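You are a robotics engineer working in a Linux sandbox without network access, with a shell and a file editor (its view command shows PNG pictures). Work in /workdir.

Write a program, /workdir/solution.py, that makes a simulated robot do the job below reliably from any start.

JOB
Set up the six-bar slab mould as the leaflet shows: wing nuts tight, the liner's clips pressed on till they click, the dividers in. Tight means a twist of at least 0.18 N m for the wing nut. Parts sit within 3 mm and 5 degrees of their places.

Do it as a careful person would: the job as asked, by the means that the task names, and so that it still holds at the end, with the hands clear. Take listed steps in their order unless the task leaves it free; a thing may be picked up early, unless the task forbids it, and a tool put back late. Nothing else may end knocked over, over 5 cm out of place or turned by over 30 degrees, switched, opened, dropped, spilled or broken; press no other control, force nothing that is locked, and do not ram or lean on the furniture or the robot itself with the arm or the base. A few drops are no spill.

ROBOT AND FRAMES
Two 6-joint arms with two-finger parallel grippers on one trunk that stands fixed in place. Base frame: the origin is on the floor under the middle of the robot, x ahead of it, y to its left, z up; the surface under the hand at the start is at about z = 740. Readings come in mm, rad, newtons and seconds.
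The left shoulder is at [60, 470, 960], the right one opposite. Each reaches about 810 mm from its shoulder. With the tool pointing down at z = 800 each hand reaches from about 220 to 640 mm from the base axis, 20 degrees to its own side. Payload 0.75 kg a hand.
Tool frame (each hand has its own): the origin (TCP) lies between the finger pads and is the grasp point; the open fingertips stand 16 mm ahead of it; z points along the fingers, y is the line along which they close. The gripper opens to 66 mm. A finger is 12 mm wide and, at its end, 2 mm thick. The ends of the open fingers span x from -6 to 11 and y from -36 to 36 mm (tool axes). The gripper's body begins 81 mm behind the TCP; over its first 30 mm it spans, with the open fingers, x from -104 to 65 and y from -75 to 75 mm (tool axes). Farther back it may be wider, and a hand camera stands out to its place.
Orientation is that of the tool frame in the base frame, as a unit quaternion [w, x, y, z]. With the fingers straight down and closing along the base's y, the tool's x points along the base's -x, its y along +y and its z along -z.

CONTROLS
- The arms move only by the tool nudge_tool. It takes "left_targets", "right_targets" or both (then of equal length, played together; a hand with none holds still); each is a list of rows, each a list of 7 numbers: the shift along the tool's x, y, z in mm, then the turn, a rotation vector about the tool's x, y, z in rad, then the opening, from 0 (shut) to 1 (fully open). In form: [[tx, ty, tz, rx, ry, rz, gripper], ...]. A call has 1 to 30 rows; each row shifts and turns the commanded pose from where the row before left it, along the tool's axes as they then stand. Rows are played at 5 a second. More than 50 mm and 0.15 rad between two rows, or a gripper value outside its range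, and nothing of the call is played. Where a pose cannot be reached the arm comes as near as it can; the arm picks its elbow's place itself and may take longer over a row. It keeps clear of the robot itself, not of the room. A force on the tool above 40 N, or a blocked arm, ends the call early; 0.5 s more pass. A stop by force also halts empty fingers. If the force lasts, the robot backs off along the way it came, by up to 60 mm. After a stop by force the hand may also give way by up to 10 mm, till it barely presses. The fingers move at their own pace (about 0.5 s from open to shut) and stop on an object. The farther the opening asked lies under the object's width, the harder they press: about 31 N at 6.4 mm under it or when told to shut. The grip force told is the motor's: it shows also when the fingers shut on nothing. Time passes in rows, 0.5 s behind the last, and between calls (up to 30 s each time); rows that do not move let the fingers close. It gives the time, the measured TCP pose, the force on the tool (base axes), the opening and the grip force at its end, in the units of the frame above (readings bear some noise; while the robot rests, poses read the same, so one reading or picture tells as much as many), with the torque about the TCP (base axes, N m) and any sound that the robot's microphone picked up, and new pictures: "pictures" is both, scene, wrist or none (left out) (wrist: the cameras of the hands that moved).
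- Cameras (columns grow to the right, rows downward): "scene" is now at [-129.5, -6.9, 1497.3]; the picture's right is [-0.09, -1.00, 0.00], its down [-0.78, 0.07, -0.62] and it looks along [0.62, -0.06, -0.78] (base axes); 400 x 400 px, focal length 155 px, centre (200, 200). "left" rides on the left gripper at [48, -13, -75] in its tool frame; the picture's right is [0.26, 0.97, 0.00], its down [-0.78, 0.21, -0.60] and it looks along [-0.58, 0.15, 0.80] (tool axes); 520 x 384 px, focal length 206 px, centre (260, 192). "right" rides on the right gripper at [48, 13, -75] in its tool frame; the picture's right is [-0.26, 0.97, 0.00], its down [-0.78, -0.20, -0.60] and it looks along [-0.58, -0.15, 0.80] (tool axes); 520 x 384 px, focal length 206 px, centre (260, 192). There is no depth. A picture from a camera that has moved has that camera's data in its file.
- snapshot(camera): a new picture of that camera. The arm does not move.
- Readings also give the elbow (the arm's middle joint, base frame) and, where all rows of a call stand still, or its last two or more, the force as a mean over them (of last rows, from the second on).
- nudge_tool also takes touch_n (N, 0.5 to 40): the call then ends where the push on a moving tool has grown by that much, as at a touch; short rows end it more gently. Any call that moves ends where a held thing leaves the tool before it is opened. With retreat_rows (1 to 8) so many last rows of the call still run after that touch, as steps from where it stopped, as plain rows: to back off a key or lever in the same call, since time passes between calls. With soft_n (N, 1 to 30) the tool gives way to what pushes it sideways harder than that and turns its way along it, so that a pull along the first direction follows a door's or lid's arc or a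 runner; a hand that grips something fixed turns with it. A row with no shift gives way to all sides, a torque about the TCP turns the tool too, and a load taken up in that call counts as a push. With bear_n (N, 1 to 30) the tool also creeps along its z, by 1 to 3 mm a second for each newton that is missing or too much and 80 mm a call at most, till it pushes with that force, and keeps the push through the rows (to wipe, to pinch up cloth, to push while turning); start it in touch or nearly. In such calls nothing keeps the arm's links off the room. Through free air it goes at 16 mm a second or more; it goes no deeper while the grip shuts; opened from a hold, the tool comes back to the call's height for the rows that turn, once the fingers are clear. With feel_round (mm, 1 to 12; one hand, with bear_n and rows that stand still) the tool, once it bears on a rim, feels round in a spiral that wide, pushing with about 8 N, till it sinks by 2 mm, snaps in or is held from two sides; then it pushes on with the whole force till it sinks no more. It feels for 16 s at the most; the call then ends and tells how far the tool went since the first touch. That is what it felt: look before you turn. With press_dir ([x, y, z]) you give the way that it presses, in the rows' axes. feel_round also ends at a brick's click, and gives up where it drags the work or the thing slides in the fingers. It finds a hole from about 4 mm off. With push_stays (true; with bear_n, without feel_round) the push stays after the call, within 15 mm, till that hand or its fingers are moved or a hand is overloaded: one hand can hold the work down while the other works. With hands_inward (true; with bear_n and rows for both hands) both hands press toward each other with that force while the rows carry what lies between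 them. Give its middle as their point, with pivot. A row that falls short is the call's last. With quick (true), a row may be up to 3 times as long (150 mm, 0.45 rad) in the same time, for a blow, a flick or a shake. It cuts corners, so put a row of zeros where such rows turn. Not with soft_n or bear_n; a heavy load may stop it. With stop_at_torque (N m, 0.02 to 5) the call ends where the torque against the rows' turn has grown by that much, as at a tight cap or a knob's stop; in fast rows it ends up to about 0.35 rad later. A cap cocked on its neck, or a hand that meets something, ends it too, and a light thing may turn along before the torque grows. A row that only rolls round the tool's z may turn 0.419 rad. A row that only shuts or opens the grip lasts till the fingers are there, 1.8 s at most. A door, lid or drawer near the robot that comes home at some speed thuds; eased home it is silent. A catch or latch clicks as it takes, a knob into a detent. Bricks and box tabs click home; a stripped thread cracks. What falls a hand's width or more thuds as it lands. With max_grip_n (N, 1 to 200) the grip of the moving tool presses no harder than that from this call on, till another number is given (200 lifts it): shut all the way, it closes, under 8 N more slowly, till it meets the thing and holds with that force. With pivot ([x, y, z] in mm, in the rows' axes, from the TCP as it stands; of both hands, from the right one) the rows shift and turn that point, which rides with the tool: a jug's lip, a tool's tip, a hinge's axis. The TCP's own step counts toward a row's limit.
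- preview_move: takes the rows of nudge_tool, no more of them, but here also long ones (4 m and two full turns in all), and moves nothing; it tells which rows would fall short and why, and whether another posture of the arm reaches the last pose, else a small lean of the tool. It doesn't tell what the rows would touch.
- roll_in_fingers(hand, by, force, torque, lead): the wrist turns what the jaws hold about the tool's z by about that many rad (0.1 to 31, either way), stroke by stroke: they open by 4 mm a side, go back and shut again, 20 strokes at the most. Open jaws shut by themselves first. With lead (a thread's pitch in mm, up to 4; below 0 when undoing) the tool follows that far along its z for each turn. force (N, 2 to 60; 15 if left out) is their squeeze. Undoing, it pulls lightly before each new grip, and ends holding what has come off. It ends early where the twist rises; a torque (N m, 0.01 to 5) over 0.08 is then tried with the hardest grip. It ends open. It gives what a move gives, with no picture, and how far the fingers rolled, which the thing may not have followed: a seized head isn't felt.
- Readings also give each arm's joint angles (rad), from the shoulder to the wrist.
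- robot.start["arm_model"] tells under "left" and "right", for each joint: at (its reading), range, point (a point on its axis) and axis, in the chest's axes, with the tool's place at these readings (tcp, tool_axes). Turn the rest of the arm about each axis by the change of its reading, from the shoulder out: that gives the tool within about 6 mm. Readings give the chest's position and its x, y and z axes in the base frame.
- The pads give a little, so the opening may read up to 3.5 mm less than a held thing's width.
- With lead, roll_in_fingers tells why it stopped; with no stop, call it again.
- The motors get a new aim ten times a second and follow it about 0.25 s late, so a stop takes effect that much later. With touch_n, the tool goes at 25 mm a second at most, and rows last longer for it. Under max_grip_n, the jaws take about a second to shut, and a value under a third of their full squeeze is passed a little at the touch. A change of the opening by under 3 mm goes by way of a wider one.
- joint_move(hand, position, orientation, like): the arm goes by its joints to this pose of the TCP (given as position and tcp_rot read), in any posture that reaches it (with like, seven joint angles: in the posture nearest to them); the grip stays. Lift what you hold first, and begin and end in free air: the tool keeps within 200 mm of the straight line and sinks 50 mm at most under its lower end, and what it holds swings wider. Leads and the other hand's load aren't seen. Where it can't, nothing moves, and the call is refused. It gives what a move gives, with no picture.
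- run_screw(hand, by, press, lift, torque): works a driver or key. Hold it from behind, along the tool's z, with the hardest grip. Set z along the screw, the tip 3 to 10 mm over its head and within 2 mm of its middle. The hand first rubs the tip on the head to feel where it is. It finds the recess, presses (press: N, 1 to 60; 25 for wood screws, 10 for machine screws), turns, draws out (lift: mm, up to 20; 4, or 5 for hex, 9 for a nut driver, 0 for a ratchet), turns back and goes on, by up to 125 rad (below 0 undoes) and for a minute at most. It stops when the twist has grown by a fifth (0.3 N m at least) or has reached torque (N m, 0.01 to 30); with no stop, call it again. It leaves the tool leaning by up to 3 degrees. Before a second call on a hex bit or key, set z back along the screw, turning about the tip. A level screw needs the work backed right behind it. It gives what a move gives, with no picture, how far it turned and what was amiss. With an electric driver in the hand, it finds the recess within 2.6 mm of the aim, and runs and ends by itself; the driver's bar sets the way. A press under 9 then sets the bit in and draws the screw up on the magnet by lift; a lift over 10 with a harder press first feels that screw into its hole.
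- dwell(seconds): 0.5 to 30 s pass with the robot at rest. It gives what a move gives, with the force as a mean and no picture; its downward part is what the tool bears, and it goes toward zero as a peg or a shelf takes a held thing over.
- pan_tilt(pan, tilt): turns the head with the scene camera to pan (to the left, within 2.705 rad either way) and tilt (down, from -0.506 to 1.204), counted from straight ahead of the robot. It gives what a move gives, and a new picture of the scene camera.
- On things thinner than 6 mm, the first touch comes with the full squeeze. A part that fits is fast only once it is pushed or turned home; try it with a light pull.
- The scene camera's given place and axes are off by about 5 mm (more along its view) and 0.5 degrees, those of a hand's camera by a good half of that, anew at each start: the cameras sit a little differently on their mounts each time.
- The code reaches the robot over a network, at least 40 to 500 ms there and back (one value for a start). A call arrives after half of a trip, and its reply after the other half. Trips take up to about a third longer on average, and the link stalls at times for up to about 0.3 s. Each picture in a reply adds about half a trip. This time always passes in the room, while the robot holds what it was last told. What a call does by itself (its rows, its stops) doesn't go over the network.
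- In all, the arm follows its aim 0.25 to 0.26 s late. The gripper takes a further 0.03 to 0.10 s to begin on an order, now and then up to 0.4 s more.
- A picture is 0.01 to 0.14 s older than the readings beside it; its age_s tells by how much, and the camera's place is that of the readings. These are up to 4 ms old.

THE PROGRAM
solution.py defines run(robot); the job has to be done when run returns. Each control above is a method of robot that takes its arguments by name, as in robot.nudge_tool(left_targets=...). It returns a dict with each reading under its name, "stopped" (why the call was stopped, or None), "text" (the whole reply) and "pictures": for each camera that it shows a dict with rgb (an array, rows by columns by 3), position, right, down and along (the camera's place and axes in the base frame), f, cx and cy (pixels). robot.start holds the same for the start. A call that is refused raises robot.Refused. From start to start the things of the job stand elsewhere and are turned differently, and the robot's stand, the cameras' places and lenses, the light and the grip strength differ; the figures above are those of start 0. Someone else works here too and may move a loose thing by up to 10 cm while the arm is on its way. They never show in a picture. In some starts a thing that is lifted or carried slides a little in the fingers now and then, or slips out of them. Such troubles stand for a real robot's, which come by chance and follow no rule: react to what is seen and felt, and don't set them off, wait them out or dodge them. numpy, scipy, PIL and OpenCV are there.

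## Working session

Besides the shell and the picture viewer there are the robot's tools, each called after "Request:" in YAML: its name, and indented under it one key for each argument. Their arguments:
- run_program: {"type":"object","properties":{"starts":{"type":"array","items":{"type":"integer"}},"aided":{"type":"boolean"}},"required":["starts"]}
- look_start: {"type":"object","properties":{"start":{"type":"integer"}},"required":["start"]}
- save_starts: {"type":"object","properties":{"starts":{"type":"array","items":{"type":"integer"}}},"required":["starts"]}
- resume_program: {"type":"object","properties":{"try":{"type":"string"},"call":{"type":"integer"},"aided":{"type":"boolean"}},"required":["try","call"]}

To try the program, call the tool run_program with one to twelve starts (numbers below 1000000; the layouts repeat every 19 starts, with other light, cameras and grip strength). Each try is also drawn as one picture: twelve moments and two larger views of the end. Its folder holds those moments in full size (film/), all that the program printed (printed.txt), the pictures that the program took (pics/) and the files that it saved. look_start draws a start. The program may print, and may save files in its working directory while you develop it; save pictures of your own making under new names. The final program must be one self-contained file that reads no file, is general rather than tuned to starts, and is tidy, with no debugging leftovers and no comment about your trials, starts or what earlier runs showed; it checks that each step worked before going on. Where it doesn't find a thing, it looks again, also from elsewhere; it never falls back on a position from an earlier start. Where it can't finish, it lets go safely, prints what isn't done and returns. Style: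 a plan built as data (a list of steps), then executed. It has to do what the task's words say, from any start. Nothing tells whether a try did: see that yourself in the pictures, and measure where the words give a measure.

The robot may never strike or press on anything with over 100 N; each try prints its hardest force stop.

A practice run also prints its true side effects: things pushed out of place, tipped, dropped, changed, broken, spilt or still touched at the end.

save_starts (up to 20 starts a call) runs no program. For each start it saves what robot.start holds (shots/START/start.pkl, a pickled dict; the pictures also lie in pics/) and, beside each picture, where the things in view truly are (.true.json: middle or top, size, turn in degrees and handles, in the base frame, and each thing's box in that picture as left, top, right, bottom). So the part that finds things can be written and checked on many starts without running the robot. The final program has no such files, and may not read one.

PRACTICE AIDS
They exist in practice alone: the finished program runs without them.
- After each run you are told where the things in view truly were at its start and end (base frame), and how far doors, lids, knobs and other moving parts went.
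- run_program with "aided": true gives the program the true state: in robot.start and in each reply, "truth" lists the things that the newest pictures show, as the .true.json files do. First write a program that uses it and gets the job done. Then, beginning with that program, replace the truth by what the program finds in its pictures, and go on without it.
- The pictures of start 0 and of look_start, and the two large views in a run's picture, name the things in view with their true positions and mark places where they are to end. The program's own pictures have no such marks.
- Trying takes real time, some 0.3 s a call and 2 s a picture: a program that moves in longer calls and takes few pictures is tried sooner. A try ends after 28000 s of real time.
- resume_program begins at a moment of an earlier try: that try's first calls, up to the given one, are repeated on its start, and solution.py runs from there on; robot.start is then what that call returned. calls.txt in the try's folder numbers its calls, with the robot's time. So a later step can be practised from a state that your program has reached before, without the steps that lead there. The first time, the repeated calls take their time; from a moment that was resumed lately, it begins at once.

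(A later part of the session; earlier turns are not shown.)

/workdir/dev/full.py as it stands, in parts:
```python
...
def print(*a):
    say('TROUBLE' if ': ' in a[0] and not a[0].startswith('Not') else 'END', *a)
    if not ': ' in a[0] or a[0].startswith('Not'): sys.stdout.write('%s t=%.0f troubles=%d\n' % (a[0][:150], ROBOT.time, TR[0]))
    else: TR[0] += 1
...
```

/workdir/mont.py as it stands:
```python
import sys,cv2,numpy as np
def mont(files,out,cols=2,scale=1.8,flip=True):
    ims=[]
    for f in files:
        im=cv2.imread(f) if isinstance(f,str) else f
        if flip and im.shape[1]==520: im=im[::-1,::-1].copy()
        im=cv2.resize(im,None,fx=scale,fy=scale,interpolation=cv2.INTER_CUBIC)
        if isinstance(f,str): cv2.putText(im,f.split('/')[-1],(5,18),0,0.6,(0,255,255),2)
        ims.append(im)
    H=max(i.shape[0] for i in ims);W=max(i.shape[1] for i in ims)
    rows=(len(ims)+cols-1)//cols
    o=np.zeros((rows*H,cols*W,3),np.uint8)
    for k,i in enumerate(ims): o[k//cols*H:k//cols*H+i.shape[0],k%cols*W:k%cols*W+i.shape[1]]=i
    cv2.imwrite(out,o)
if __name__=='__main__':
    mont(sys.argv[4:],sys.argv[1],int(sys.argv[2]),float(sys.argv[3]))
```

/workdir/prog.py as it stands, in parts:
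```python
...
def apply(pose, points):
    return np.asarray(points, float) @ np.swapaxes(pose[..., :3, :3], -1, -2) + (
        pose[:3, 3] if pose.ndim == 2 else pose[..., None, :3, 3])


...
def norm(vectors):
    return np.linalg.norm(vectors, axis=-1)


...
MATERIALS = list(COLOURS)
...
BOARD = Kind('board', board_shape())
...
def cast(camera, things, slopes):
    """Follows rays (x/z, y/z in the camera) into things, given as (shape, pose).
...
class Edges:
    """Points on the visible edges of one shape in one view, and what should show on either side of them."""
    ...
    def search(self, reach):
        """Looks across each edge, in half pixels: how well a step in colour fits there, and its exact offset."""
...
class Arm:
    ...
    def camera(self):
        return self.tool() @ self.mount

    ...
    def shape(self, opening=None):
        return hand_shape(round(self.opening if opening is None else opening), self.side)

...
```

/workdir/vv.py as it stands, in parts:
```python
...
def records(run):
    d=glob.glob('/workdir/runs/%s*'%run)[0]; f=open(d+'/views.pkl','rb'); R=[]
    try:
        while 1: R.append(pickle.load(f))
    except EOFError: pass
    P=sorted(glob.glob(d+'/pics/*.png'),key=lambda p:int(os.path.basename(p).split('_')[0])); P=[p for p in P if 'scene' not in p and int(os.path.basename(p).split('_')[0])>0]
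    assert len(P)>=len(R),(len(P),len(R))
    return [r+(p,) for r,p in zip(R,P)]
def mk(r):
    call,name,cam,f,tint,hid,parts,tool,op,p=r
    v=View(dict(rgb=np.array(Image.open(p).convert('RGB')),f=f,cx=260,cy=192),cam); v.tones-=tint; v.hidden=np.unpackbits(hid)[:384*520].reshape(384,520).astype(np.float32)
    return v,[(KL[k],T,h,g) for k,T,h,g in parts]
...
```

```bash
cd /workdir; cat src/g_find.py; cat dev/harness.py dev/full.py; cat vv.py u10.py lg.sh build.py
```

```text
# ---------------------------------------------------------------- finding things

def map_of(view, image, xs, ys, z):
    """An image laid on the plane at height z; NaN where the plane is out of view or behind the robot."""
    pixels = view.project(np.stack(np.broadcast_arrays(xs[:, None], ys, z), -1))
    return np.where(lookup(view.hidden, pixels, 1.0) > 0.01, np.nan, lookup(image, pixels))


def find_board(picture):
    """The rough pose of the green board, with the pale base on it, from the scene camera."""
    view = View(picture, read_camera(picture))
    view.hidden[view.rgb.max(2) < 45] = 1
    green = np.clip(-view.tones[..., 1] - view.tones[..., 2], -0.3, 1.0)
    pale = np.clip(view.tones[..., 0] - 4.9, 0, 0.4) / 0.4 * (view.tones[..., 2] < -0.15)
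    xs, ys = np.arange(100.0, 900, 4), np.arange(-760.0, 760, 4)
    green, pale = (map_of(view, image.astype(np.float32), xs, ys, 749 + z) for image, z in ((green, 0), (pale, BASE_TOP)))
    x, y = np.meshgrid(np.arange(-200.0, 201, 4), np.arange(-480.0, 481, 4), indexing='ij')
    best = (-np.inf,)
    for yaw in np.arange(-8, 9) * DEGREE:
        u, v = x * np.cos(yaw) + y * np.sin(yaw), y * np.cos(yaw) - x * np.sin(yaw)
        score = 0
        for image, inside in ((green, np.minimum(150 - np.abs(u), 425 - np.abs(v))),
                              (pale, np.minimum(95 - np.abs(u - BASE_X), 145 - np.abs(v)))):
            rim = (np.clip(inside / 4, -1, 1) * (np.abs(inside) < 35)).astype(np.float32)
            level = np.nanmean(np.nanpercentile(image, (30, 97)))
            score = score + cv2.matchTemplate(np.nan_to_num(image - level).astype(np.float32), rim, cv2.TM_CCORR)
        i, j = np.unravel_index(score.argmax(), score.shape)
        best = max(best, (score[i, j], xs[i] + 200, ys[j] + 480, yaw))
    return shift(best[1], best[2], 749) @ turn(2, best[3])


def ramp(values, low, high):
    return np.clip((values - low) / (high - low), 0, 1)


def ground(x, y):
    """The height of the board or the table at a place."""
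    return np.where((np.abs(x) < 150) & (np.abs(y) < 425), 0.0, TABLE)


def strangeness(view, usable):
    """How much each pixel differs from the bare board or table around it."""
    board, table = ([solid.points[solid.points[:, 2] == solid.points[:, 2].max()]] for solid in BOARD.shape.solids[:2])
    on_board, result = view.outline(board), np.full(usable.shape, np.inf, np.float32)
    small = view.tones[::4, ::4]
    for region, material in ((on_board, 'green'), (view.outline(table) & ~on_board, 'table')):
        bare = ((region & usable)[::4, ::4] & (norm(small[..., 1:] - COLOURS[material][0][1:]) < 0.2)).astype(np.float32)
        if bare.sum() > 20:
            usual = middle = np.median(small[bare > 0], 0)
            for width in (0.35, 0.2, 0.12):
                weight = bare * np.exp(-(norm(small - usual) / width) ** 2)
                total, weight = (cv2.GaussianBlur(image, (0, 0), 5) for image in (small * weight[..., None], weight))
                usual = (total + 0.02 * middle) / (weight[..., None] + 0.02)
            distance = norm((view.tones - cv2.resize(usual, tuple(view.size))) * np.float32([1, 1.5, 1.5]))
            result = np.where(cv2.dilate(region.astype(np.uint8), np.ones((9, 9))), np.minimum(result, distance), result)
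    return np.where(view.outline(table, -4), result, np.inf)


def evidence(view, kind, things):
    """For each pixel, from 0 to 1, whether it shows the material of a kind; NaN where it shows something known."""
    solids = [apply(pose, solid.points) for shape, pose in things for solid in shape.solids]
    usable = ~view.outline(solids[2:], 2) & (view.hidden == 0)
    warmth, material = view.tones[..., 1] - view.tones[..., 2], MATERIALS[kind.shape.materials[0]]
    if material == 'wood':
        shown = ramp(warmth, 0.45, 0.85) * (0.3 + 0.7 * ramp(view.tones[..., 0] - np.median(view.tones[..., 0]), -0.35, 0))
    elif material == 'blue':
        shown = ramp(-warmth, 0.3, 0.7)
    elif material == 'white':
        shown = ramp(cv2.morphologyEx(view.tones[..., 0], cv2.MORPH_TOPHAT, np.ones((11, 11))), 0.04, 0.25)
    else:
        strange = strangeness(view, usable)
        shown = ramp(strange, 0.08, 0.3) * ramp(-np.abs(warmth - 0.1), -0.9, -0.6)
        usable &= np.isfinite(strange)
    return np.where(usable, cv2.dilate(shown.astype(np.float32), np.ones((2, 2))), np.nan).astype(np.float32)


def stencil(kind, pose, cell):
    """Weights that add up what lies within the outline of a part's upper half, less what lies round it."""
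    size = int((kind.shape.radius + 10) / cell)
    inside, top = np.zeros((2 * size + 1,) * 2, np.uint8), apply(pose, kind.shape.points)[:, 2].max()
    for points in (apply(pose, solid.points) for solid in kind.shape.solids):
        if points[:, 2].max() > 0.45 * top:
            cv2.fillConvexPoly(inside, cv2.convexHull(np.int32((points[:, 1::-1] / cell + size) * 8)), 1, shift=3)
    gap = ndimage.distance_transform_edt(inside == 0) * cell
    around = (gap > 1.5 * cell) & (gap < 10 + cell)
    return (inside / inside.sum() - around / around.sum()).astype(np.float32)


def agreement(views, clues, xs, ys, z):
    """A map of how far all views agree that there is something at height z."""
    layers = np.array([map_of(view, clue, xs, ys, z) for view, clue in zip(views, clues)])
    total = np.nansum(np.log(0.15 + layers), 0) + 0.7 * np.log(0.3)
    return (np.exp(total / (np.isfinite(layers).sum(0) + 0.7)) - 0.15).astype(np.float32)


def without_lines(image, length):
    """Takes out lines along the board's axes that are so many cells long: edges and shadows."""
    return image - np.maximum(*(ndimage.grey_opening(image, size) for size in ((1, length), (length, 1))))


def guesses(views, kind, things, xs, ys):
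    """Poses in an area at which the views agree on the material and outline of a kind, the likeliest first."""
    cell, shares, turns = (1.5, (0.3, 0.85), 12) if kind.small else (2.5, (1.0,), 60)
    xs, ys = (np.arange(low, high, cell, dtype=np.float32) for low, high in (xs, ys))
    floor, clues = ground(xs[:, None], ys), [evidence(view, kind, things) for view in views]
    best, which, poses = np.zeros(floor.shape, np.float32), np.zeros(floor.shape, int), []
    for rest in kind.rests()[:1 if kind.small else 2]:
        height = apply(rest, kind.shape.points)[:, 2].max()
        maps = [np.mean([agreement(views, clues, xs, ys, level + share * height) for share in shares], 0)
                for level in ([floor] if kind.small else [0, TABLE])]
        maps = [without_lines(maps[0], 55)] if kind.small else maps
        for pose in turn(2, np.arange(turns) * np.pi / turns) @ rest:
            matches = [cv2.filter2D(image, -1, stencil(kind, pose, cell), borderType=cv2.BORDER_CONSTANT) for image in maps]
            match = np.where(floor == 0, matches[0], matches[-1])
            which[match > best], best = len(poses), np.maximum(best, match)
            poses.append(pose)
    best[leaflet_height(xs[:, None], ys) > 30] = 0
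    while best.max() > 0.1:
        i, j = np.unravel_index(best.argmax(), best.shape)
        pose = shift(xs[i], ys[j], floor[i, j]) @ poses[which[i, j]]
        yield pose
        outline = cv2.convexHull(apply(pose, kind.shape.points)[:, 1::-1].astype(np.float32))
        taken = cv2.fillConvexPoly(np.zeros(best.shape, np.uint8), np.int32((outline - (ys[0], xs[0])) / cell), 1)
        best[cv2.dilate(taken, np.ones((11, 11))) > 0] = 0


def best_views(views, points, things, count):
    """The views that show most of some points, from near by and from different sides."""
    worth, directions = [], []
    for view in views:
        local = apply(inverse(view.camera), points)
        depth = cast(view.camera, things, local[:, :2] / np.maximum(local[:, 2:], 1))[0]
        shown = (lookup(view.hidden, view.pixels(local)[None], 1.0)[0] == 0) & (depth > local[:, 2] - 3) & (local[:, 2] > 20)
        worth.append(shown.mean() ** 2 / norm(local).mean())
        directions.append(unit(view.camera[:3, 3] - points.mean(0)))
    worth, chosen = np.array(worth), []
    while worth.max() > 0 and len(chosen) < count:
        chosen.append(worth.argmax())
        worth *= 1 - 0.5 * np.exp(-(norm(np.array(directions) - directions[chosen[-1]]) / 0.3) ** 2)
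        worth[chosen] = 0
    return [views[i] for i in chosen]


def about_middle(kind, pose, covariance):
    """A covariance that is given about a part's middle in the board's axes, in the part's own axes."""
    carry = adjoint(frame(pose[:3, :3].T, kind.shape.centre))
    return carry @ covariance @ carry.T


def overlaps(kind, pose, things):
    """Whether a part at this pose would be inside something else."""
    points = apply(pose, kind.shape.centre + 0.7 * (kind.shape.skin(kind.shape.radius / 5) - kind.shape.centre))
    for shape, other in things:
        local = apply(inverse(other), points)
        inside = norm(local - shape.centre) < 0.8 * shape.radius if shape.radius < 40 else depth_outside(shape, local) < -1.5
        if inside.mean() > 0.15:
            return True
    return False


def identify(views, kind, guess, things, enough):
    """The best fit of a kind near a guess. It is tried in more and more poses until a share of its edges is `enough`."""
    views = best_views(views, apply(guess, kind.shape.skin(kind.shape.radius / 3)), things, 5)
    middle, fits = apply(guess, kind.shape.centre), []

    def attempt(pose, covariance, tries=1):
        fit = best_fit(views, kind.shape, pose, about_middle(kind, pose, covariance), things, tries)
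        if fit and fit.count > 25 and not overlaps(kind, fit.pose, things):
            fits.append(fit)
            fits.sort(key=lambda fit: -fit.share - 0.03 * fit.pose[2, 2])

    if kind.small:
        place = shift(*middle[:2], ground(*middle[:2])) @ turn(2, heading(guess))
        rounds = [[place @ turn(2, yaw * DEGREE) @ rest for yaw in range(0, 360 if number else 180, 45)]
                  for number, rest in enumerate(kind.rests())]
    else:
        flips = [turn(axis, np.pi) for axis in range(3)] if kind.lying else []
        rounds = [[guess] + [guess @ frame(None, kind.shape.centre) @ flip @ frame(None, -kind.shape.centre) for flip in flips]]
    for poses in rounds:
        for pose in poses:
            attempt(pose, spread((5, 5, 3), (9, 9, 14)) if kind.small else spread((4, 4, 2), 2))
        if fits and fits[0].share >= enough:
            return fits[0]
    for fit in fits[:3]:
        attempt(fit.pose, spread(3, 14) if kind.small else spread(6, 4), 4)
    return fits[0] if fits else None


def find(views, kind, things, area, count):
    """Fits of up to so many parts of a kind that are not among the known things."""
    fits = []
    for guess in islice(guesses(views, kind, things, *area), count + 2 + 6 * kind.small):
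        fit = identify(views, kind, guess, things + [(kind.shape, fit.pose) for fit in fits], 0.62)
        fits += [fit] if fit and fit.share > 0.55 else []
        if sum(fit.share > (0.7 if kind is NUT else 0.57) for fit in fits) >= count:
            break
    return sorted(fits, key=lambda fit: -fit.share)[:count]


STOCK = {LONG_WALL: 2, END_WALL: 2, LINER: 1, LONG_DIVIDER: 1, SHORT_DIVIDER: 2, CLIP: 4, NUT: 4}  # the large ones first
WORK_AREA = np.array([(-200, 330), (-600, 600)])
SURVEY_SPOTS = np.array([(30, 20), (0, 80), (-120, 40), (-120, 200), (-120, 340), (-100, 460), (0, 330), (80, 460),
                         (130, 330), (90, 190)])  # of the left hand; those of the right one are mirrored


class Finder(Mover):
    """Looks for parts."""

    def discover(self, views, kind, area):
        """Notes the parts of a kind that the views show in an area and that are not known yet."""
        wanted = STOCK[kind] - sum(part.kind is kind for part in self.world.parts)
        fits = find(views, kind, self.world.things(), area, wanted) if wanted else []
        for fit in fits:
            note('found', kind.name, fit.share * 100, apply(fit.pose, kind.shape.centre), np.degrees(np.arccos(fit.pose[2, 2])))
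            self.world.add(kind, fit.pose, about_middle(kind, fit.pose, spread(1.5, 3 if kind.small else 1)))
        return fits

    def explore(self):
        """Looks over the whole table with both hands; a second time it does so from other places."""
        views = []
        for arm in self.world.arms:
            self.park(self.world.other(arm))
            spots = SURVEY_SPOTS + RANDOM.uniform(-50, 50, SURVEY_SPOTS.shape) * self.world.surveyed
            views += self.survey(arm, spots * (1, arm.side))
        if min(arm.sightings for arm in self.world.arms) < 3:
            raise Trouble('the hand cameras do not find the board')
        for kind in STOCK:
            self.discover(views, kind, WORK_AREA)
        self.world.surveyed = True

    def circle(self, target, distances, slant, count):
        """Pictures of a point from different sides, by the free hand that gets there best."""
        def ease(arm):
            return np.sort(np.r_[self.viewpoints(arm, target, distances)[1], np.full(100, 20)])[:100].mean()
        arm, terrain = min((arm for arm in self.world.arms if not arm.held), key=ease), Terrain(self.world)
        views = []
        for _ in range(count):
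            joints, cost, directions = self.viewpoints(arm, target, distances)
            cost += (np.arccos(directions[:, 2]) / DEGREE - slant) ** 2 / 300
            cost += 5 * (terrain.clearance(target + directions[:, None] * np.arange(30, 140, 6)[:, None], 1) < 0)
            for view in views:
                cost += 5 * np.exp(-(norm(directions - unit(view.camera[:3, 3] - target)) / (slant * DEGREE)) ** 2)
            views.append(self.travel(arm, self.first_free(arm, joints, cost), grip=FULL_OPENING, look=True))
        return views

    def seek(self, kind, place):
        """Looks for a part round the place where it was last."""
        target = np.r_[np.clip(place[:2], *WORK_AREA.T), 20]
        area = np.clip(target[:2, None] + np.array([-1, 1]) * (150 + kind.shape.radius), WORK_AREA[:, :1], WORK_AREA[:, 1:])
        views = self.circle(target, (240, 300), 25, 4)
        self.discover(views, kind, area)

    def inspect(self, part):
        """Makes sure from close by how a small part lies."""
        views = self.circle(part.middle, (140, 180), 40, 2)
        fit = identify(views, part.kind, part.pose, self.world.things([part]), 0.88)
        note('inspect', fit and (fit.share * 100, apply(fit.pose, part.kind.shape.centre).round(), (heading(fit.pose) / DEGREE).round(), np.degrees(np.arccos(fit.pose[2, 2])).round()), truth_of(ROBOT, part.kind, part.middle))
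        if fit is None or fit.share < 0.55:
            self.world.lose(part)
            raise Trouble('the %s is not where it was' % part.kind.name)
        self.world.put(part, fit.pose, about_middle(part.kind, fit.pose, spread(1.5, 3)))
        part.inspected = True
import pickle, time, os, sys, traceback
np.set_printoptions(precision=2, suppress=True, linewidth=220)
LOG = open("log.txt", "a", buffering=1)
import builtins
def say(*a): builtins.print(*a, file=LOG)
class Rec:
    """dev wrapper: counts calls, keeps replies"""
    def __init__(s, robot, calls=0, keep=False):
        s._r = robot; s.start = robot.start; s.Refused = robot.Refused; s.calls = calls; s.keep = keep; s.log = []; s.last = robot.start
        s.truth = robot.start.get('truth'); s.lastname = None; s.info = {}; s.pics = 0; s.time = robot.start.get('time', 0)
    def __getattr__(s, name):
        f = getattr(s._r, name)
        def call(**kw):
            r = f(**kw); s.calls += 1; s.lastname = name; s.time = r.get('time', s.time); s.pics += len(r.get('pictures') or {})
            if 'left_position' in r: s.last = r; s.moved = s.calls
            if r.get('truth'): s.truth = r['truth']
            if s.keep: s.log.append((name, kw, r))
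            L = [l for l in r.get('text', '').split('\n') if l.strip() and not l.startswith(('time:', 'left_', 'right_', 'chest', 'head pan', 'left joints allow', 'right joints allow', 'truth', 'picture'))]
            if L and name != 'snapshot': say('   !!', s.calls, name, ' | '.join(L)[:400])
            return r
        return call
_run = run
def print(*a):
    say('TROUBLE' if ': ' in a[0] and not a[0].startswith('Not') else 'END', *a)
    if not ': ' in a[0] or a[0].startswith('Not'): sys.stdout.write('%s t=%.0f troubles=%d\n' % (a[0][:150], ROBOT.time, TR[0]))
    else: TR[0] += 1
TR = [0]
def run(robot):
    global ROBOT
    ROBOT = robot = Rec(robot); spy()
    def wrap(f):
        def g(fitter, step):
            say('STEP', step.name, '[%d %.0fs cpu %.0f]' % (robot.calls, robot.time, time.process_time()))
            with open('state_%03d.pkl' % robot.calls, 'wb') as o: P(o).dump((fitter.world, robot.calls, step.name, {}))
            return f(fitter, step)
        return g
    for step in PLAN: step.action = wrap(step.action)
    PLAN[:] = [s for i, s in enumerate(PLAN) if i not in SKIP.get(startno(), SKIP.get(None, ()))]
    try: _run(robot)
    except Exception: say(traceback.format_exc()); sys.stdout.write('crashed\n')
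SKIP = eval(open('/workdir/skip.txt').read())
ATTEMPTS = 4
"""offline access to the views of a run"""
from dv import *
from PIL import Image
import json
KL=[BOARD, BASE, EMPTY_NEST, LONG_WALL, END_WALL, NUT, LINER, CLIP, LONG_DIVIDER, SHORT_DIVIDER]
def records(run):
    d=glob.glob('/workdir/runs/%s*'%run)[0]; f=open(d+'/views.pkl','rb'); R=[]
    try:
        while 1: R.append(pickle.load(f))
    except EOFError: pass
    P=sorted(glob.glob(d+'/pics/*.png'),key=lambda p:int(os.path.basename(p).split('_')[0])); P=[p for p in P if 'scene' not in p and int(os.path.basename(p).split('_')[0])>0]
    assert len(P)>=len(R),(len(P),len(R))
    return [r+(p,) for r,p in zip(R,P)]
def mk(r):
    call,name,cam,f,tint,hid,parts,tool,op,p=r
    v=View(dict(rgb=np.array(Image.open(p).convert('RGB')),f=f,cx=260,cy=192),cam); v.tones-=tint; v.hidden=np.unpackbits(hid)[:384*520].reshape(384,520).astype(np.float32)
    return v,[(KL[k],T,h,g) for k,T,h,g in parts]
def at(R,call): return min(R,key=lambda r:abs(r[0]-call))
def crop(v,things,pt,rad,scale,gamma=1):
    c=v.project(pt[None])[0]; old=v.rgb; v.rgb=255*(old/255)**gamma; im=draw(v,things,scale,(c,rad),mask=False); raw=draw(v,[],scale,(c,rad),mask=False); v.rgb=old; return raw,im
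from dv import *
from u8 import desc
import io
exec(open('dev/state.py').read().split('import glob')[0])
def load(f): return U(open(f,'rb')).load()[0]
if __name__=='__main__':
    w=load(glob.glob('states/15_224.0*')[0]); base=w.parts[0]; st=PLAN[4]; seat=seat_of(st,base)
    for p in w.parts:
        if p.kind is NUT:
            P=Planner(w,p); print(p.middle, p.pose[2,3], p.pose[2,2], len(P.picks()), [len(P.candidates(a,P.grasps,[p.pose],40)) for a in w.arms], len(P.placings(seat,w.arms,P.grasps)), [len(P.candidates(a,P.grasps,seat.goals,16)) for a in w.arms])
    for p in w.parts[:9]: print(p.kind.name,p.middle)
#!/bin/bash
# lg.sh RUN [tail]
for d in runs/$1*; do echo "== $d"; grep -v '^    [^ ]\|^     *[~^]\|^  File.*solution.py.*in run$\|^Traceback' $d/log.txt | tail -${2:-40} | cut -c1-${3:-200}; done
import sys,glob
src=''.join(open(f).read() for f in sorted(glob.glob('/workdir/src/*.py')))
open('/workdir/prog.py','w').write(src)
if len(sys.argv)>1:
    tail='' if sys.argv[1]=='final' else '\n\n'+''.join(open('/workdir/dev/%s.py'%n).read() for n in ('harness','draw','state'))+'\n'+open('/workdir/dev/%s.py'%sys.argv[1]).read()
    open('/workdir/solution.py','w').write(src+tail)
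```

```bash
cd /workdir; nproc; ls runs | tail -8; grep -v found runs/036_start15/log.txt | grep -v 'stroke.*False' | sed -n '/far right clip/,$p' | head -70 | cut -c1-230; cat dev/state.py dev/draw.py | head -90
```

```text
2
033_start2
034_start15
034_start2
035_start15
035_start2
036_start15
036_start9
037_start15
STEP press on the far right clip [123 294s cpu 73]
  [125 304s] inspect (64.3658469769584, array([-52., 391.,  14.]), np.float64(-106.0), np.float64(2.0)) (array([-52., 390.,  14.]), -104.0, 0)
  [129 317s] took clip left w 28 27.5 True lean 43.2 [ 0.3 -1.1 0.7]
  [130 319s] approach left early 0.0 lean 43.5 cost 0.3
  [132 326s] align [-0.1 0.3 1.9] [0.1 0.3 2. ] 2
  [134 329s] depth [[-0.7 -0.5 15.9] [-0.6 -0.5 16. ]] 3
  [136 336s] depth [[-0.1 0.7 12.4] [-0.2 0.7 12.5]] 4
  [137 339s] press 0 [[-0. -0.3 3.5] [ 0.1 -0.3 3.7]] 0 [0.7 0. 3.3] (array([112., -65.,  76.]), -90.0, 1)
  [138 340s] press 8 [[ 0.4 -0.2 2.6] [ 0.3 -0.2 2.7]] 0 [-4.7 4. 6.6] (array([112., -65.,  75.]), -90.0, 1)
  [139 341s] press 16 [[ 0.3 0.2 2.7] [-0. 0.2 2.6]] 0 [ 1.4 -1.1 8.7] (array([112., -64.,  75.]), -91.0, 0)
  [140 343s] press 24 [[0.4 0. 2.5] [0.2 0. 2.4]] 0 [ 3.1 -3. 18.2] (array([112., -64.,  75.]), -91.0, 0)
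  [144 346s] left at [[-0. 0.1 2.9] [-0.2 0.1 2.6]] 0 (array([112., -64.,  75.]), -91.0, 0)
   !! 149 nudge_tool heard: snap
  [153 367s] left at [[0.5 0.8 1.5] [0.4 0.8 1.2]] 0 (array([112., -61.,  75.]), -91.0, 0)
  [161 384s] left at [[0.2 1.4 1.4] [0. 1.4 1.1]] 0 (array([112., -60.,  75.]), -90.0, 0)
  [169 401s] jump left clip 55.9 159 66.4 162 [-0.7 -0.29 1.56 0.04 0.02 0. ]
  [169 401s] left at [[ 0.1 2.1 1.6] [-0.1 2.1 0.9]] 0 (array([111., -60.,  75.]), -91.0, 0)
TROUBLE press on the far right clip: the clip does not go all the way down
STEP press on the far right clip [169 401s cpu 93]
  [170 406s] not seen clip 1
TROUBLE press on the far right clip: the clip is not where it was
STEP press on the far right clip [174 418s cpu 101]
  [176 431s] inspect (73.57074922973024, array([  64., -221.,   14.]), np.float64(159.0), np.float64(1.0)) (array([  64., -220.,   14.]), -21.0, 0)
  [180 445s] took clip right w 32 30.9 True lean 46.4 [-0.6 -2.7 -0.4]
  [181 446s] approach right early 0.0 lean 45.4 cost 0.6
  [186 462s] align [1.1 2. 8.4] [1.2 2. 8.7] 4
  [188 466s] depth [[ 2.7 2.8 30.1] [ 2.3 2.8 30.2]] 5
  [190 472s] depth [[ 2.4 5.2 30.3] [ 2. 5.2 30.7]] 6
  [191 476s] watcher True
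  [192 478s] jump right clip 38.0 187 62.3 164 [ 0.28 -30.56 7.57 -0.36 0. 0.01]
      play 194 right 4 e [ -8. -51.  77. -22. -52.  20.] w 30.7 [ 0.9   1.22  0.19 -0.31  1.45  0.82]
      play 196 right 1 e [ -7. -46.  63. -20. -37.  17.] w 30.7 [ 0.9   1.22  0.19 -0.31  1.45  0.82]
  [197 484s] align [ 6.6 -5.9 11.4] [ 6.8 6.1 12. ] 5
      play 198 right 8 e [ -3. -65.  76. -29. -44.  20.] w 30.7 [ 0.9   1.24  0.19 -0.31  1.43  0.83]
  [200 488s] depth [[ 7.9 -3.3 33.7] [ 8.2 -3.3 34.1]] 7
      play 201 right 24 e [ -5. -73.  88. -13. -48.  15.] w 30.7 [ 0.9   1.24  0.19 -0.31  1.43  0.83]
  [203 496s] depth [[ 5.6 -1.7 33.3] [ 5.7 -1.8 34. ]] 9
      play 204 right 1 e [ -2. -52.  77. -16. -50.  18.] w 30.7 [ 0.9   1.22  0.19 -0.31  1.45  0.83]
      play 206 right 1 e [ -2. -54.  81. -17. -54.  18.] w 30.7 [ 0.9   1.22  0.19 -0.31  1.45  0.82]
  [207 502s] jump left clip 39.8 112 74.2 70 [-0.26 33.34 3.99 0.44 0. -0. ]
  [209 505s] align [-2.6 4.4 7.4] [2.7 4.6 7.7] 2
  [212 509s] depth [[-0.5 5.6 28.8] [-0.8 5.6 29.1]] 4
  [215 516s] depth [[-0.6 7.5 29. ] [-0.9 7.5 29.5]] 6
  [221 525s] align [0.1 4.8 7.8] [0.2 4.9 8.2] 2
  [224 529s] depth [[ 1.8 5.3 29.7] [ 1.4 5.3 29.7]] 0
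  [227 537s] depth [[ 2. 6. 29.6] [ 1.7 6. 30. ]] 2
  [233 545s] align [0.8 4. 7.8] [1. 4.2 8.1] 4
  [236 549s] depth [[ 1.9 4.6 29.7] [ 1.6 4.6 29.8]] 6
  [239 557s] depth [[ 1.3 5.7 30.1] [ 0.9 5.7 30.6]] 8
TROUBLE press on the far right clip: the clip does not go in
STEP press on the far right clip [240 560s cpu 141]
  [240 560s] approach right early 0.0 lean 48.6 cost 0.4
  [241 561s] jump right clip 47.0 118 75.6 137 [ 0.32 3.48 24.37 0.25 0. 0.01]
  [242 564s] jump right clip 32.8 77 76.6 121 [-0.03 -2.03 4.71 -0.02 0.01 0.01]
      play 243 right 2 e [ -3. -39. -14. -51.  15.  -1.] w 30.9
      play 244 right 2 e [ -3. -42.  -7. -59.  10.   7.] w 30.9
  [244 567s] align [ 8.7 3.7 39.5] [ 9. 3.9 40.8] 0
      play 245 right 17 e [ -4. -41. -33. -50.  20.  -7.] w 30.9
  [246 572s] depth [[12.9 5.4 62.4] [12.7 5.4 63. ]] 0
      play 247 right 25 e [ -9. -51. -17. -45.   5.  -1.] w 31.0
  [248 578s] jump right clip 64.6 93 79.0 142 [-0.12 4.58 0.99 0.01 0.01 -0.01]
  [248 578s] depth [[ 8.4 4.3 60.6] [ 8.4 4.3 61.5]] 0
  [249 580s] watcher True
      play 250 right 2 e [ -1. -39. -11. -54.   9.   2.] w 31.0
      play 252 right 2 e [ -3. -40.  -9. -52.   5.   2.] w 31.0
      play 254 right 2 e [ -3. -40.  -8. -54.   4.  -0.] w 31.0
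  [255 587s] align [ 9. 4.6 37.6] [ 9.3 4.8 38.7] 1
      play 256 right 16 e [ -3. -48. -17. -59.  12.  -1.] w 31.0
  [258 592s] depth [[13.3 6. 60.2] [13. 6. 60.8]] 1
      play 259 right 25 e [ -9. -54. -12. -43.   1.   2.] w 31.0
import io, hashlib
KINDLIST = [BOARD, BASE, EMPTY_NEST, LONG_WALL, END_WALL, NUT, LINER, CLIP, LONG_DIVIDER, SHORT_DIVIDER]
CLASSES = dict(World=World, Arm=Arm, Part=Part, Grasp=Grasp)
class P(pickle.Pickler):
    def persistent_id(s, o):
        if isinstance(o, Kind): return ('k', KINDLIST.index(o))
        if isinstance(o, type) and o in CLASSES.values(): return ('c', o.__name__)
class U(pickle.Unpickler):
    def persistent_load(s, p): return KINDLIST[p[1]] if p[0] == 'k' else CLASSES[p[1]]
import glob
def startno(): return int(os.getcwd().split('start')[-1].split('_')[0])
def checkpoint(robot, world, label, extra=None):
    os.makedirs('/workdir/states', exist_ok=True); r = robot.last
    name = '/workdir/states/%d_%.1f_%s.pkl' % (startno(), r['time'], '_'.join('%.1f' % v for v in list(r['left_position']) + list(r['right_position'])))
    with open(name, 'wb') as f: P(f).dump((world, robot.moved, extra, robot.info))
    say('CHECKPOINT', label, 'call', robot.moved, 't %.0f' % robot.time)
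def restore(robot):
    r = robot.start; here = np.r_[r['time'], r['left_position'], r['right_position']]
    F = sorted(glob.glob('/workdir/states/%d_*.pkl' % startno()), key=lambda f: norm(np.array(os.path.basename(f)[:-4].split('_')[1:], float) - here))
    say('restored', F[0], here)
    world, robot.calls, extra, robot.info = U(open(F[0], 'rb')).load(); return world, extra
BOARDS = [(482,-80),(532,-30),(482,20),(532,-30),(432,-30),(482,20),(482,20),(532,20),(482,20),(482,20),(532,20),(482,20),(432,-30),(482,20),(482,-30),(432,70),(482,-30),(482,-80),(482,20)]
KINDS = {'long wall':LONG_WALL,'end wall':END_WALL,'small liner':LINER,'long divider':LONG_DIVIDER,'short divider':SHORT_DIVIDER,'wing nut':NUT,'liner clip':CLIP,'mould base':BASE}
def layout(): return int(os.getcwd().split('start')[-1].split('_')[0]) % 19
def truth_of(robot, kind, near):
    ts = [(np.array(t['centre']) - [*BOARDS[layout()], 749], t['yaw'], t['tilt']) for t in robot.truth or [] if KINDS.get(t['name']) is kind]
    return min(ts, key=lambda t: norm(t[0] - near), default=None)
def add_truth(world):
    for t in pickle.load(open('/workdir/truth.pkl', 'rb'))[layout()]:
        k = KINDS.get(t['name'])
        if k and k is not BASE:
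            T = frame(None, t['c']) @ turn(2, t['yaw'] * DEGREE) @ frame(None, -k.shape.centre)
            if k is LONG_WALL and t['tilt'] > 80: T = frame(None, t['c']) @ turn(2, t['yaw'] * DEGREE) @ turn(0, np.pi / 2) @ shift(z=-31)
            world.add(k, T, spread((1.5, 1.5, 1), (1 + t['tilt'] % 90 * .7,) * 2 + (2,)))
ROBOT = None
def note(*a, trim=False):
    say('  [%d %.0fs]' % (ROBOT.calls, ROBOT.time), *[' '.join(str(np.round(x, 2 if np.shape(x) == (6,) else 1)).split()) if isinstance(x, (np.ndarray, float)) else x for x in a])
SHOTS = [0]
def spy(on=True):
    """saves an overlay of every absorbed view"""
    ab = World.absorb
    def absorb(s, arm, picture):
        v = ab(s, arm, picture); os.makedirs('o', exist_ok=True); SHOTS[0] += 1
        pickle.dump((ROBOT.calls, arm.name, v.camera, v.focal, np.median(arm.tints, 0), np.packbits(v.hidden > 0), [(KINDLIST.index(p.kind), p.pose, p.holder and p.holder.name, p.goal is not None) for p in [s.board] + s.parts], arm.tool(), arm.opening), open('views.pkl', 'ab'))
        cv2.imwrite('o/%03d_%s.jpg' % (ROBOT.calls, arm.name), draw(v, s.things(), 2, mask=False)); return v
    World.absorb = absorb
    op = Mover.play
    def play(s, arm, path, *a, **k):
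        q0 = arm.joints
        try: return op(s, arm, path, *a, **k)
        finally:
            t = [p for p in path if p is not None]
            if t:
                e = arm.joints - t[-1]
                pickle.dump((arm.name, ROBOT.calls, q0, np.array(t), arm.aim, arm.joints, arm.weight(t[-1]), arm.held and arm.held.kind.name, sys._getframe(2).f_code.co_name), open('plays.pkl', 'ab'))
                if VERBOSE or np.abs(e).max() > 0.04: say('      play', ROBOT.calls, arm.name, len(path), 'e', (e * 1e3).round(0), 'w %.1f' % arm.opening, *((t[-1],) if np.abs(e).max() > 0.06 else ()))
    Mover.play = play
VERBOSE = 0
def draw(view, things, scale=2, crop=None, mask=True):
    im = np.clip(view.rgb, 0, 255).astype(np.uint8)[:, :, ::-1].copy()
    if mask: im[view.hidden > 0] = im[view.hidden > 0] // 2 + np.array([30, 0, 0], np.uint8)
    im = cv2.resize(im, None, fx=scale, fy=scale, interpolation=cv2.INTER_CUBIC)
    for i, (shape, pose) in enumerate(things):
        e = Edges(view, shape, pose, things[:i] + things[i + 1:])
        if not e.count: continue
        sc, off, hid = e.search(3); f = (sc * np.exp(-.5 * (off / .6) ** 2)).sum(1)
        for u, w, h in zip(e.pixels, f, hid[:, 6]):
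            if not h: cv2.circle(im, tuple(int(v) for v in ((u + .5) * scale - .5) * 16), 13, (0, 255, 0) if w > .3 else (0, 255, 255) if w > .12 else (255, 0, 255), -1, cv2.LINE_AA, 4)
    if crop is not None:
        c, r = crop; c = np.clip(np.array(c), r, view.size - r); x0, y0 = ((c - r) * scale).astype(int); im = im[y0:y0 + int(2 * r * scale), x0:x0 + int(2 * r * scale)]
    return im[::-1, ::-1].copy()
```

```bash
cd /workdir; grep -h 'jump\|STEP\|TROUBLE' runs/036_start9/log.txt | cut -c1-150 | head -60; grep -h 'jump\|STEP\|TROUBLE' runs/036_start15/log.txt | head -12 | cut -c1-150; cat u15.py; cat dv.py | head -30
```

```text
STEP find the parts [0 0s cpu 1]
STEP put on the far long wall [24 74s cpu 20]
STEP put on the near long wall [55 157s cpu 34]
  [77 204s] jump left long wall 52.3 183 81.9 170 [ 1.4 -0.05 -2.28 0.03 -0.02 0. ]
STEP put in the right end wall [77 204s cpu 45]
STEP put in the left end wall [113 287s cpu 61]
STEP start the near left wing nut [144 345s cpu 68]
STEP tighten the near left wing nut [161 389s cpu 81]
TROUBLE tighten the near left wing nut: the wing nut is not tight yet
STEP tighten the near left wing nut [203 504s cpu 82]
TROUBLE tighten the near left wing nut: the wing nut is not tight yet
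STEP tighten the near left wing nut [219 531s cpu 83]
TROUBLE tighten the near left wing nut: the wing nut is not tight yet
STEP tighten the near left wing nut [235 560s cpu 85]
STEP start the near right wing nut [245 580s cpu 86]
  [252 603s] jump left wing nut 46.2 19 88.5 27 [ 2.24 0.03 -2.3 0.01 -0.08 0.01]
  [255 614s] jump left wing nut 49.0 58 67.5 79 [-2.4 -0.16 -3.68 -0. 0. -0.01]
  [261 628s] jump right wing nut 48.4 21 68.8 25 [-3.67 0.07 3.97 0. 0.18 0. ]
  [263 631s] jump right wing nut 35.2 39 84.7 42 [ 1.71 0.01 3.05 -0. -0.08 0. ]
  [264 634s] jump left wing nut 47.2 49 68.8 62 [-0.48 -0.09 -1.71 -0. 0.07 0. ]
  [265 634s] jump right wing nut 61.5 37 87.5 36 [ 0.65 -0.03 1.18 -0. -0.11 0. ]
STEP tighten the near right wing nut [274 648s cpu 97]
STEP start the far left wing nut [310 758s cpu 99]
TROUBLE start the far left wing nut: the fingers do not get round the wing nut
STEP start the far left wing nut [317 779s cpu 104]
  [318 784s] jump left wing nut 65.3 128 83.6 130 [-0.97 -0.25 0.87 0. 0.04 0.09]
STEP tighten the far left wing nut [332 813s cpu 107]
TROUBLE tighten the far left wing nut: the left arm was stopped: stopped in row 3 (left hand): the held thing left the tool; the commanded pose is now
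STEP tighten the far left wing nut [340 826s cpu 108]
TROUBLE tighten the far left wing nut: the wing nut is not tight yet
STEP tighten the far left wing nut [372 925s cpu 109]
STEP start the far right wing nut [381 943s cpu 110]
TROUBLE start the far right wing nut: no wing nut can be brought to its place
STEP start the far right wing nut [388 962s cpu 115]
TROUBLE start the far right wing nut: no wing nut can be brought to its place
STEP start the far right wing nut [388 962s cpu 116]
TROUBLE start the far right wing nut: no wing nut can be brought to its place
STEP start the far right wing nut [388 962s cpu 117]
TROUBLE start the far right wing nut: no wing nut can be brought to its place
STEP find the parts [0 0s cpu 1]
STEP put on the far long wall [24 70s cpu 28]
  [30 114s] jump left long wall 37.4 139 78.9 84 [ 1.53 -0.67 22.01 -0.02 -0.08 0.01]
  [31 120s] jump right long wall 26.4 168 93.9 216 [ -3.28 -1.07 -21.63 -0.01 0.08 -0. ]
STEP put on the near long wall [43 135s cpu 41]
STEP put in the right end wall [63 176s cpu 52]
  [65 183s] jump left end wall 75.0 327 88.5 400 [1. 2.33 1.82 0.03 0.01 0. ]
STEP put in the left end wall [80 215s cpu 59]
  [87 231s] jump left end wall 55.1 233 71.6 216 [-6.38 0.06 -4.78 0. 0.09 -0. ]
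  [106 260s] jump left end wall 54.6 202 85.2 177 [ 2.6 14.63 -41.53 0.24 -0.03 0. ]
STEP put in the liner [106 260s cpu 66]
  [107 266s] jump right liner 74.4 199 95.7 198 [ 0.63 -2.12 1.99 -0.01 0. 0. ]
from vv import *
R=records('036_start15'); print(len(R),[(r[0],r[1][0],os.path.basename(r[-1])) for r in R if 122<r[0]<170][:8])
out=[]
for c in (124,125,132,144,153,161):
    v,P=mk(at(R,c)); th=[(k.shape,T) for k,T,_,_ in P]
    cl=min([T for k,T,h,g in P if k is CLIP],key=lambda T:norm(T[:3,3]-v.camera[:3,3])); pt=apply(cl,CLIP.shape.centre); d=norm(pt-v.camera[:3,3])
    rad=int(32*206/d); out.append([cv2.resize(i,(400,400)) for i in crop(v,th,pt,rad,200/rad,0.55)])
cv2.imwrite('v/m.png',np.vstack([np.hstack(out[i]+out[i+1]) for i in (0,2,4)]))
"""dev helpers for offline work"""
from prog import *
import os, prog, pickle, time, glob, sys
from mont import mont
np.set_printoptions(precision=2, suppress=True, linewidth=220)
BOARDS=[(482,-80),(532,-30),(482,20),(532,-30),(432,-30),(482,20),(482,20),(532,20),(482,20),(482,20),(532,20),(482,20),(432,-30),(482,20),(482,-30),(432,70),(482,-30),(482,-80),(482,20)]
exec(open('/workdir/dev/draw.py').read())
KINDS={'long wall':LONG_WALL,'end wall':END_WALL,'small liner':LINER,'long divider':LONG_DIVIDER,'short divider':SHORT_DIVIDER,'wing nut':NUT,'liner clip':CLIP}
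def surveylog(s): return pickle.load(open(glob.glob(f'/workdir/runs/01[56]_start{s}/log.pkl')[0],'rb'))
def truths(s):
    try: return pickle.load(open('/workdir/truth.pkl','rb'))[s]
    except Exception: pass
    start,log,_=surveylog(s); T={}
    for r in [start]+[r for _,_,r in log]:
        for t in r.get('truth') or []:
            T[(t['name'],*np.round(np.array(t['centre'])/6))]=t
    out=[]
    for t in T.values():
        t=dict(t); t['c']=np.array(t['centre'])-[*BOARDS[s],749]
        if not any(o['name']==t['name'] and norm(o['c']-t['c'])<5 for o in out): out.append(t)
    return out
def truepose(t): k=KINDS[t['name']]; return frame(None,t['c'])@turn(2,t['yaw']*DEGREE)@frame(None,-k.shape.centre)
def replay(s,each=None):
    start,log,aims=surveylog(s)
    w=World(start,find_board(start['pictures']['scene'])); w.add(BASE, shift(BASE_X), spread((0.7, 0.7, 0.05), (0.02, 0.02, 0.3))); V=[]
    if each: each(w)
    for name,kw,r in log:
        w.read(r)
        for a in w.arms:
            if a.name in (r.get('pictures') or {}):
```

```bash
cd /workdir; export OMP_NUM_THREADS=1; python3 build.py; cat > x1.py <<'E'
from vv import *
import collections
# detection rate of edge points by category at believed poses
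rows=[]
for run,lim in (('036_start15',170),('036_start9',400),('035_start2',999)):
  R=records(run)
  for r in R[::2]:
    if r[0]>lim: break
    v,P=mk(r); th=[(k.shape,T) for k,T,_,_ in P]
    for i,(k,T,h,g) in enumerate(P):
        if k is BOARD: continue
        oth=th[:i]+th[i+1:]
        if norm(apply(T,k.shape.centre)-v.camera[:3,3])>(260 if k.small else 400): continue
        e=Edges(v,k.shape,T,oth)
        if e.count<20: continue
        sc,off,hid=e.search(3); keep=~hid[:,6]
        if keep.sum()<20: continue
        f=np.minimum(2*(sc*np.exp(-.5*(off/.6)**2)).sum(1),1)
        f2=np.minimum(2*(sc*np.exp(-.5*(off/1.0)**2)).sum(1),1)
        ex=e.expected.copy(); hs=e.hue_spread.copy(); ac=e.any_colour.copy()
        e.hue_spread=hs*10; s2=e.search(3)[0]; f3=np.minimum(2*(s2*np.exp(-.5*(off/.6)**2)).sum(1),1)
        e.hue_spread=hs; e.any_colour=ac|True; s2=e.search(3)[0]; f4=np.minimum(2*(s2*np.exp(-.5*(off/.6)**2)).sum(1),1)
        sides=np.vstack([e.pixels+o*e.across for o in (1.6,-1.6)])
        m=cast(v.camera,th,(sides-v.middle)/v.focal)[2].reshape(2,-1)
        con=norm(ex[0]-ex[1])
        for j in np.flatnonzero(keep):
            a,b=sorted(MATERIALS[x] for x in m[:,j])
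            rows.append((k.name,bool(h) and h==r[1],a+'/'+b+('-lo' if con[j]<.25 else ''),f[j],f2[j],f3[j],f4[j]))
D=collections.defaultdict(list)
for r in rows: D[r[:3]].append(r[3:])
tot=collections.Counter(r[:2] for r in rows)
for k in sorted(D):
    if len(D[k])>0.04*tot[k[:2]]: print(k,len(D[k]),'%.0f%%'%(100*len(D[k])/tot[k[:2]]),np.mean(D[k],0))
E
time python3 x1.py
```

```text
('base', False, 'base/base') 3321 17% [0.88 0.89 0.98 0.88]
('base', False, 'base/batten') 5741 29% [0.83 0.87 0.87 0.85]
('base', False, 'base/green') 5253 26% [0.81 0.85 0.89 0.83]
('base', False, 'base/steel') 2109 10% [0.89 0.96 0.92 0.89]
('base', False, 'green/steel') 1258 6% [0.79 0.89 0.86 0.79]
('clip', False, 'black/black') 1817 18% [0.55 0.67 0.57 0.66]
('clip', False, 'black/black-lo') 2604 26% [0.5  0.69 0.63 0.5 ]
('clip', False, 'black/green') 2533 26% [0.76 0.87 0.78 0.81]
('clip', False, 'black/table') 1807 18% [0.59 0.7  0.65 0.65]
('clip', False, 'black/white') 407 4% [0.41 0.46 0.68 0.45]
('clip', True, 'black/black') 52 9% [0.88 1.   0.91 0.91]
('clip', True, 'black/black-lo') 132 23% [0.17 0.26 0.46 0.17]
('clip', True, 'black/green') 126 22% [0.75 0.87 0.84 0.75]
('clip', True, 'black/table') 117 20% [0.81 0.86 0.91 0.81]
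('clip', True, 'black/white') 93 16% [0.32 0.43 0.67 0.34]
('clip', True, 'black/wood') 44 8% [0.18 0.25 0.58 0.25]
('end wall', False, 'base/wood') 1759 9% [0.86 0.93 0.88 0.91]
('end wall', False, 'green/wood') 6748 34% [0.75 0.79 0.79 0.88]
('end wall', False, 'table/wood') 2288 11% [0.93 0.96 0.95 0.94]
('end wall', False, 'wood/wood') 6451 32% [0.79 0.87 0.87 0.83]
('end wall', False, 'wood/wood-lo') 1737 9% [0.57 0.71 0.85 0.57]
('end wall', True, 'base/wood') 1268 26% [0.71 0.76 0.74 0.88]
('end wall', True, 'green/wood') 908 18% [0.88 0.9  0.89 0.98]
('end wall', True, 'table/wood') 1102 22% [0.62 0.66 0.7  0.75]
('end wall', True, 'wood/wood') 1416 28% [0.58 0.61 0.64 0.68]
('end wall', True, 'wood/wood-lo') 225 5% [0.93 0.96 0.96 0.93]
('liner', False, 'green/white') 1471 13% [0.64 0.69 0.65 0.87]
('liner', False, 'table/white') 775 7% [0.99 0.99 0.99 0.99]
('liner', False, 'table/white-lo') 951 8% [0.9  0.95 0.91 0.9 ]
('liner', False, 'white/white') 4498 40% [0.85 0.9  0.87 0.86]
('liner', False, 'white/white-lo') 2209 19% [0.46 0.61 0.47 0.46]
('liner', False, 'white/wood') 1242 11% [0.73 0.85 0.8  0.73]
('liner', True, 'green/white') 17 11% [0.81 0.93 0.86 0.82]
('liner', True, 'white/white') 73 48% [0.99 0.99 0.99 0.99]
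('liner', True, 'white/wood') 58 38% [0.95 0.98 0.97 0.95]
('long divider', False, 'batten/blue') 643 6% [0.83 0.87 0.96 0.84]
('long divider', False, 'blue/blue') 2441 21% [0.8  0.83 0.9  0.83]
('long divider', False, 'blue/blue-lo') 1586 14% [0.7  0.78 0.79 0.7 ]
('long divider', False, 'blue/green') 5929 52% [0.81 0.86 0.84 0.86]
('long wall', False, 'base/wood') 5213 20% [0.83 0.87 0.85 0.9 ]
('long wall', False, 'green/wood') 2661 10% [0.86 0.9  0.89 0.93]
('long wall', False, 'room/wood') 1272 5% [0.89 0.97 0.9  0.89]
('long wall', False, 'table/wood') 4790 18% [0.79 0.86 0.85 0.82]
('long wall', False, 'wood/wood') 7095 27% [0.86 0.9  0.89 0.89]
('long wall', False, 'wood/wood-lo') 4240 16% [0.78 0.85 0.91 0.78]
('long wall', True, 'base/wood') 69 5% [0.98 0.98 0.99 0.99]
('long wall', True, 'green/wood') 279 20% [0.92 0.93 0.96 0.94]
('long wall', True, 'room/wood') 357 25% [0.94 0.97 0.95 0.94]
('long wall', True, 'table/wood') 221 16% [0.94 0.95 0.95 0.95]
('long wall', True, 'wood/wood') 335 24% [0.76 0.77 0.79 0.86]
('long wall', True, 'wood/wood-lo') 132 9% [0.84 0.86 0.97 0.84]
('short divider', False, 'batten/blue') 2230 14% [0.84 0.87 0.95 0.85]
('short divider', False, 'blue/blue') 4194 26% [0.92 0.93 0.99 0.93]
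('short divider', False, 'blue/blue-lo') 2057 13% [0.55 0.64 0.78 0.55]
('short divider', False, 'blue/green') 6190 38% [0.86 0.89 0.91 0.88]
('short divider', False, 'blue/table') 1549 9% [0.96 0.98 0.96 0.96]
('wing nut', False, 'green/steel') 1500 27% [0.8  0.93 0.82 0.8 ]
('wing nut', False, 'hole/steel') 554 10% [0.93 0.97 0.94 0.93]
('wing nut', False, 'steel/steel') 1148 21% [0.84 0.95 0.84 0.84]
('wing nut', False, 'steel/steel-lo') 431 8% [0.75 0.87 0.8  0.75]
('wing nut', False, 'steel/table') 413 8% [0.81 0.93 0.83 0.81]
('wing nut', False, 'steel/table-lo') 753 14% [0.84 0.93 0.85 0.84]
('wing nut', False, 'steel/wood') 542 10% [0.74 0.9  0.78 0.74]
('wing nut', True, 'base/steel') 46 12% [0.81 0.94 0.85 0.81]
('wing nut', True, 'hole/steel') 32 8% [0.82 0.86 0.83 0.82]
('wing nut', True, 'steel/steel') 97 24% [0.73 0.85 0.76 0.73]
('wing nut', True, 'steel/steel-lo') 56 14% [0.64 0.8  0.65 0.64]
('wing nut', True, 'steel/white') 48 12% [0.48 0.54 0.54 0.48]
('wing nut', True, 'steel/wood') 94 24% [0.87 0.96 0.91 0.87]
real	0m13.811s
user	0m13.177s
sys	0m0.213s
```

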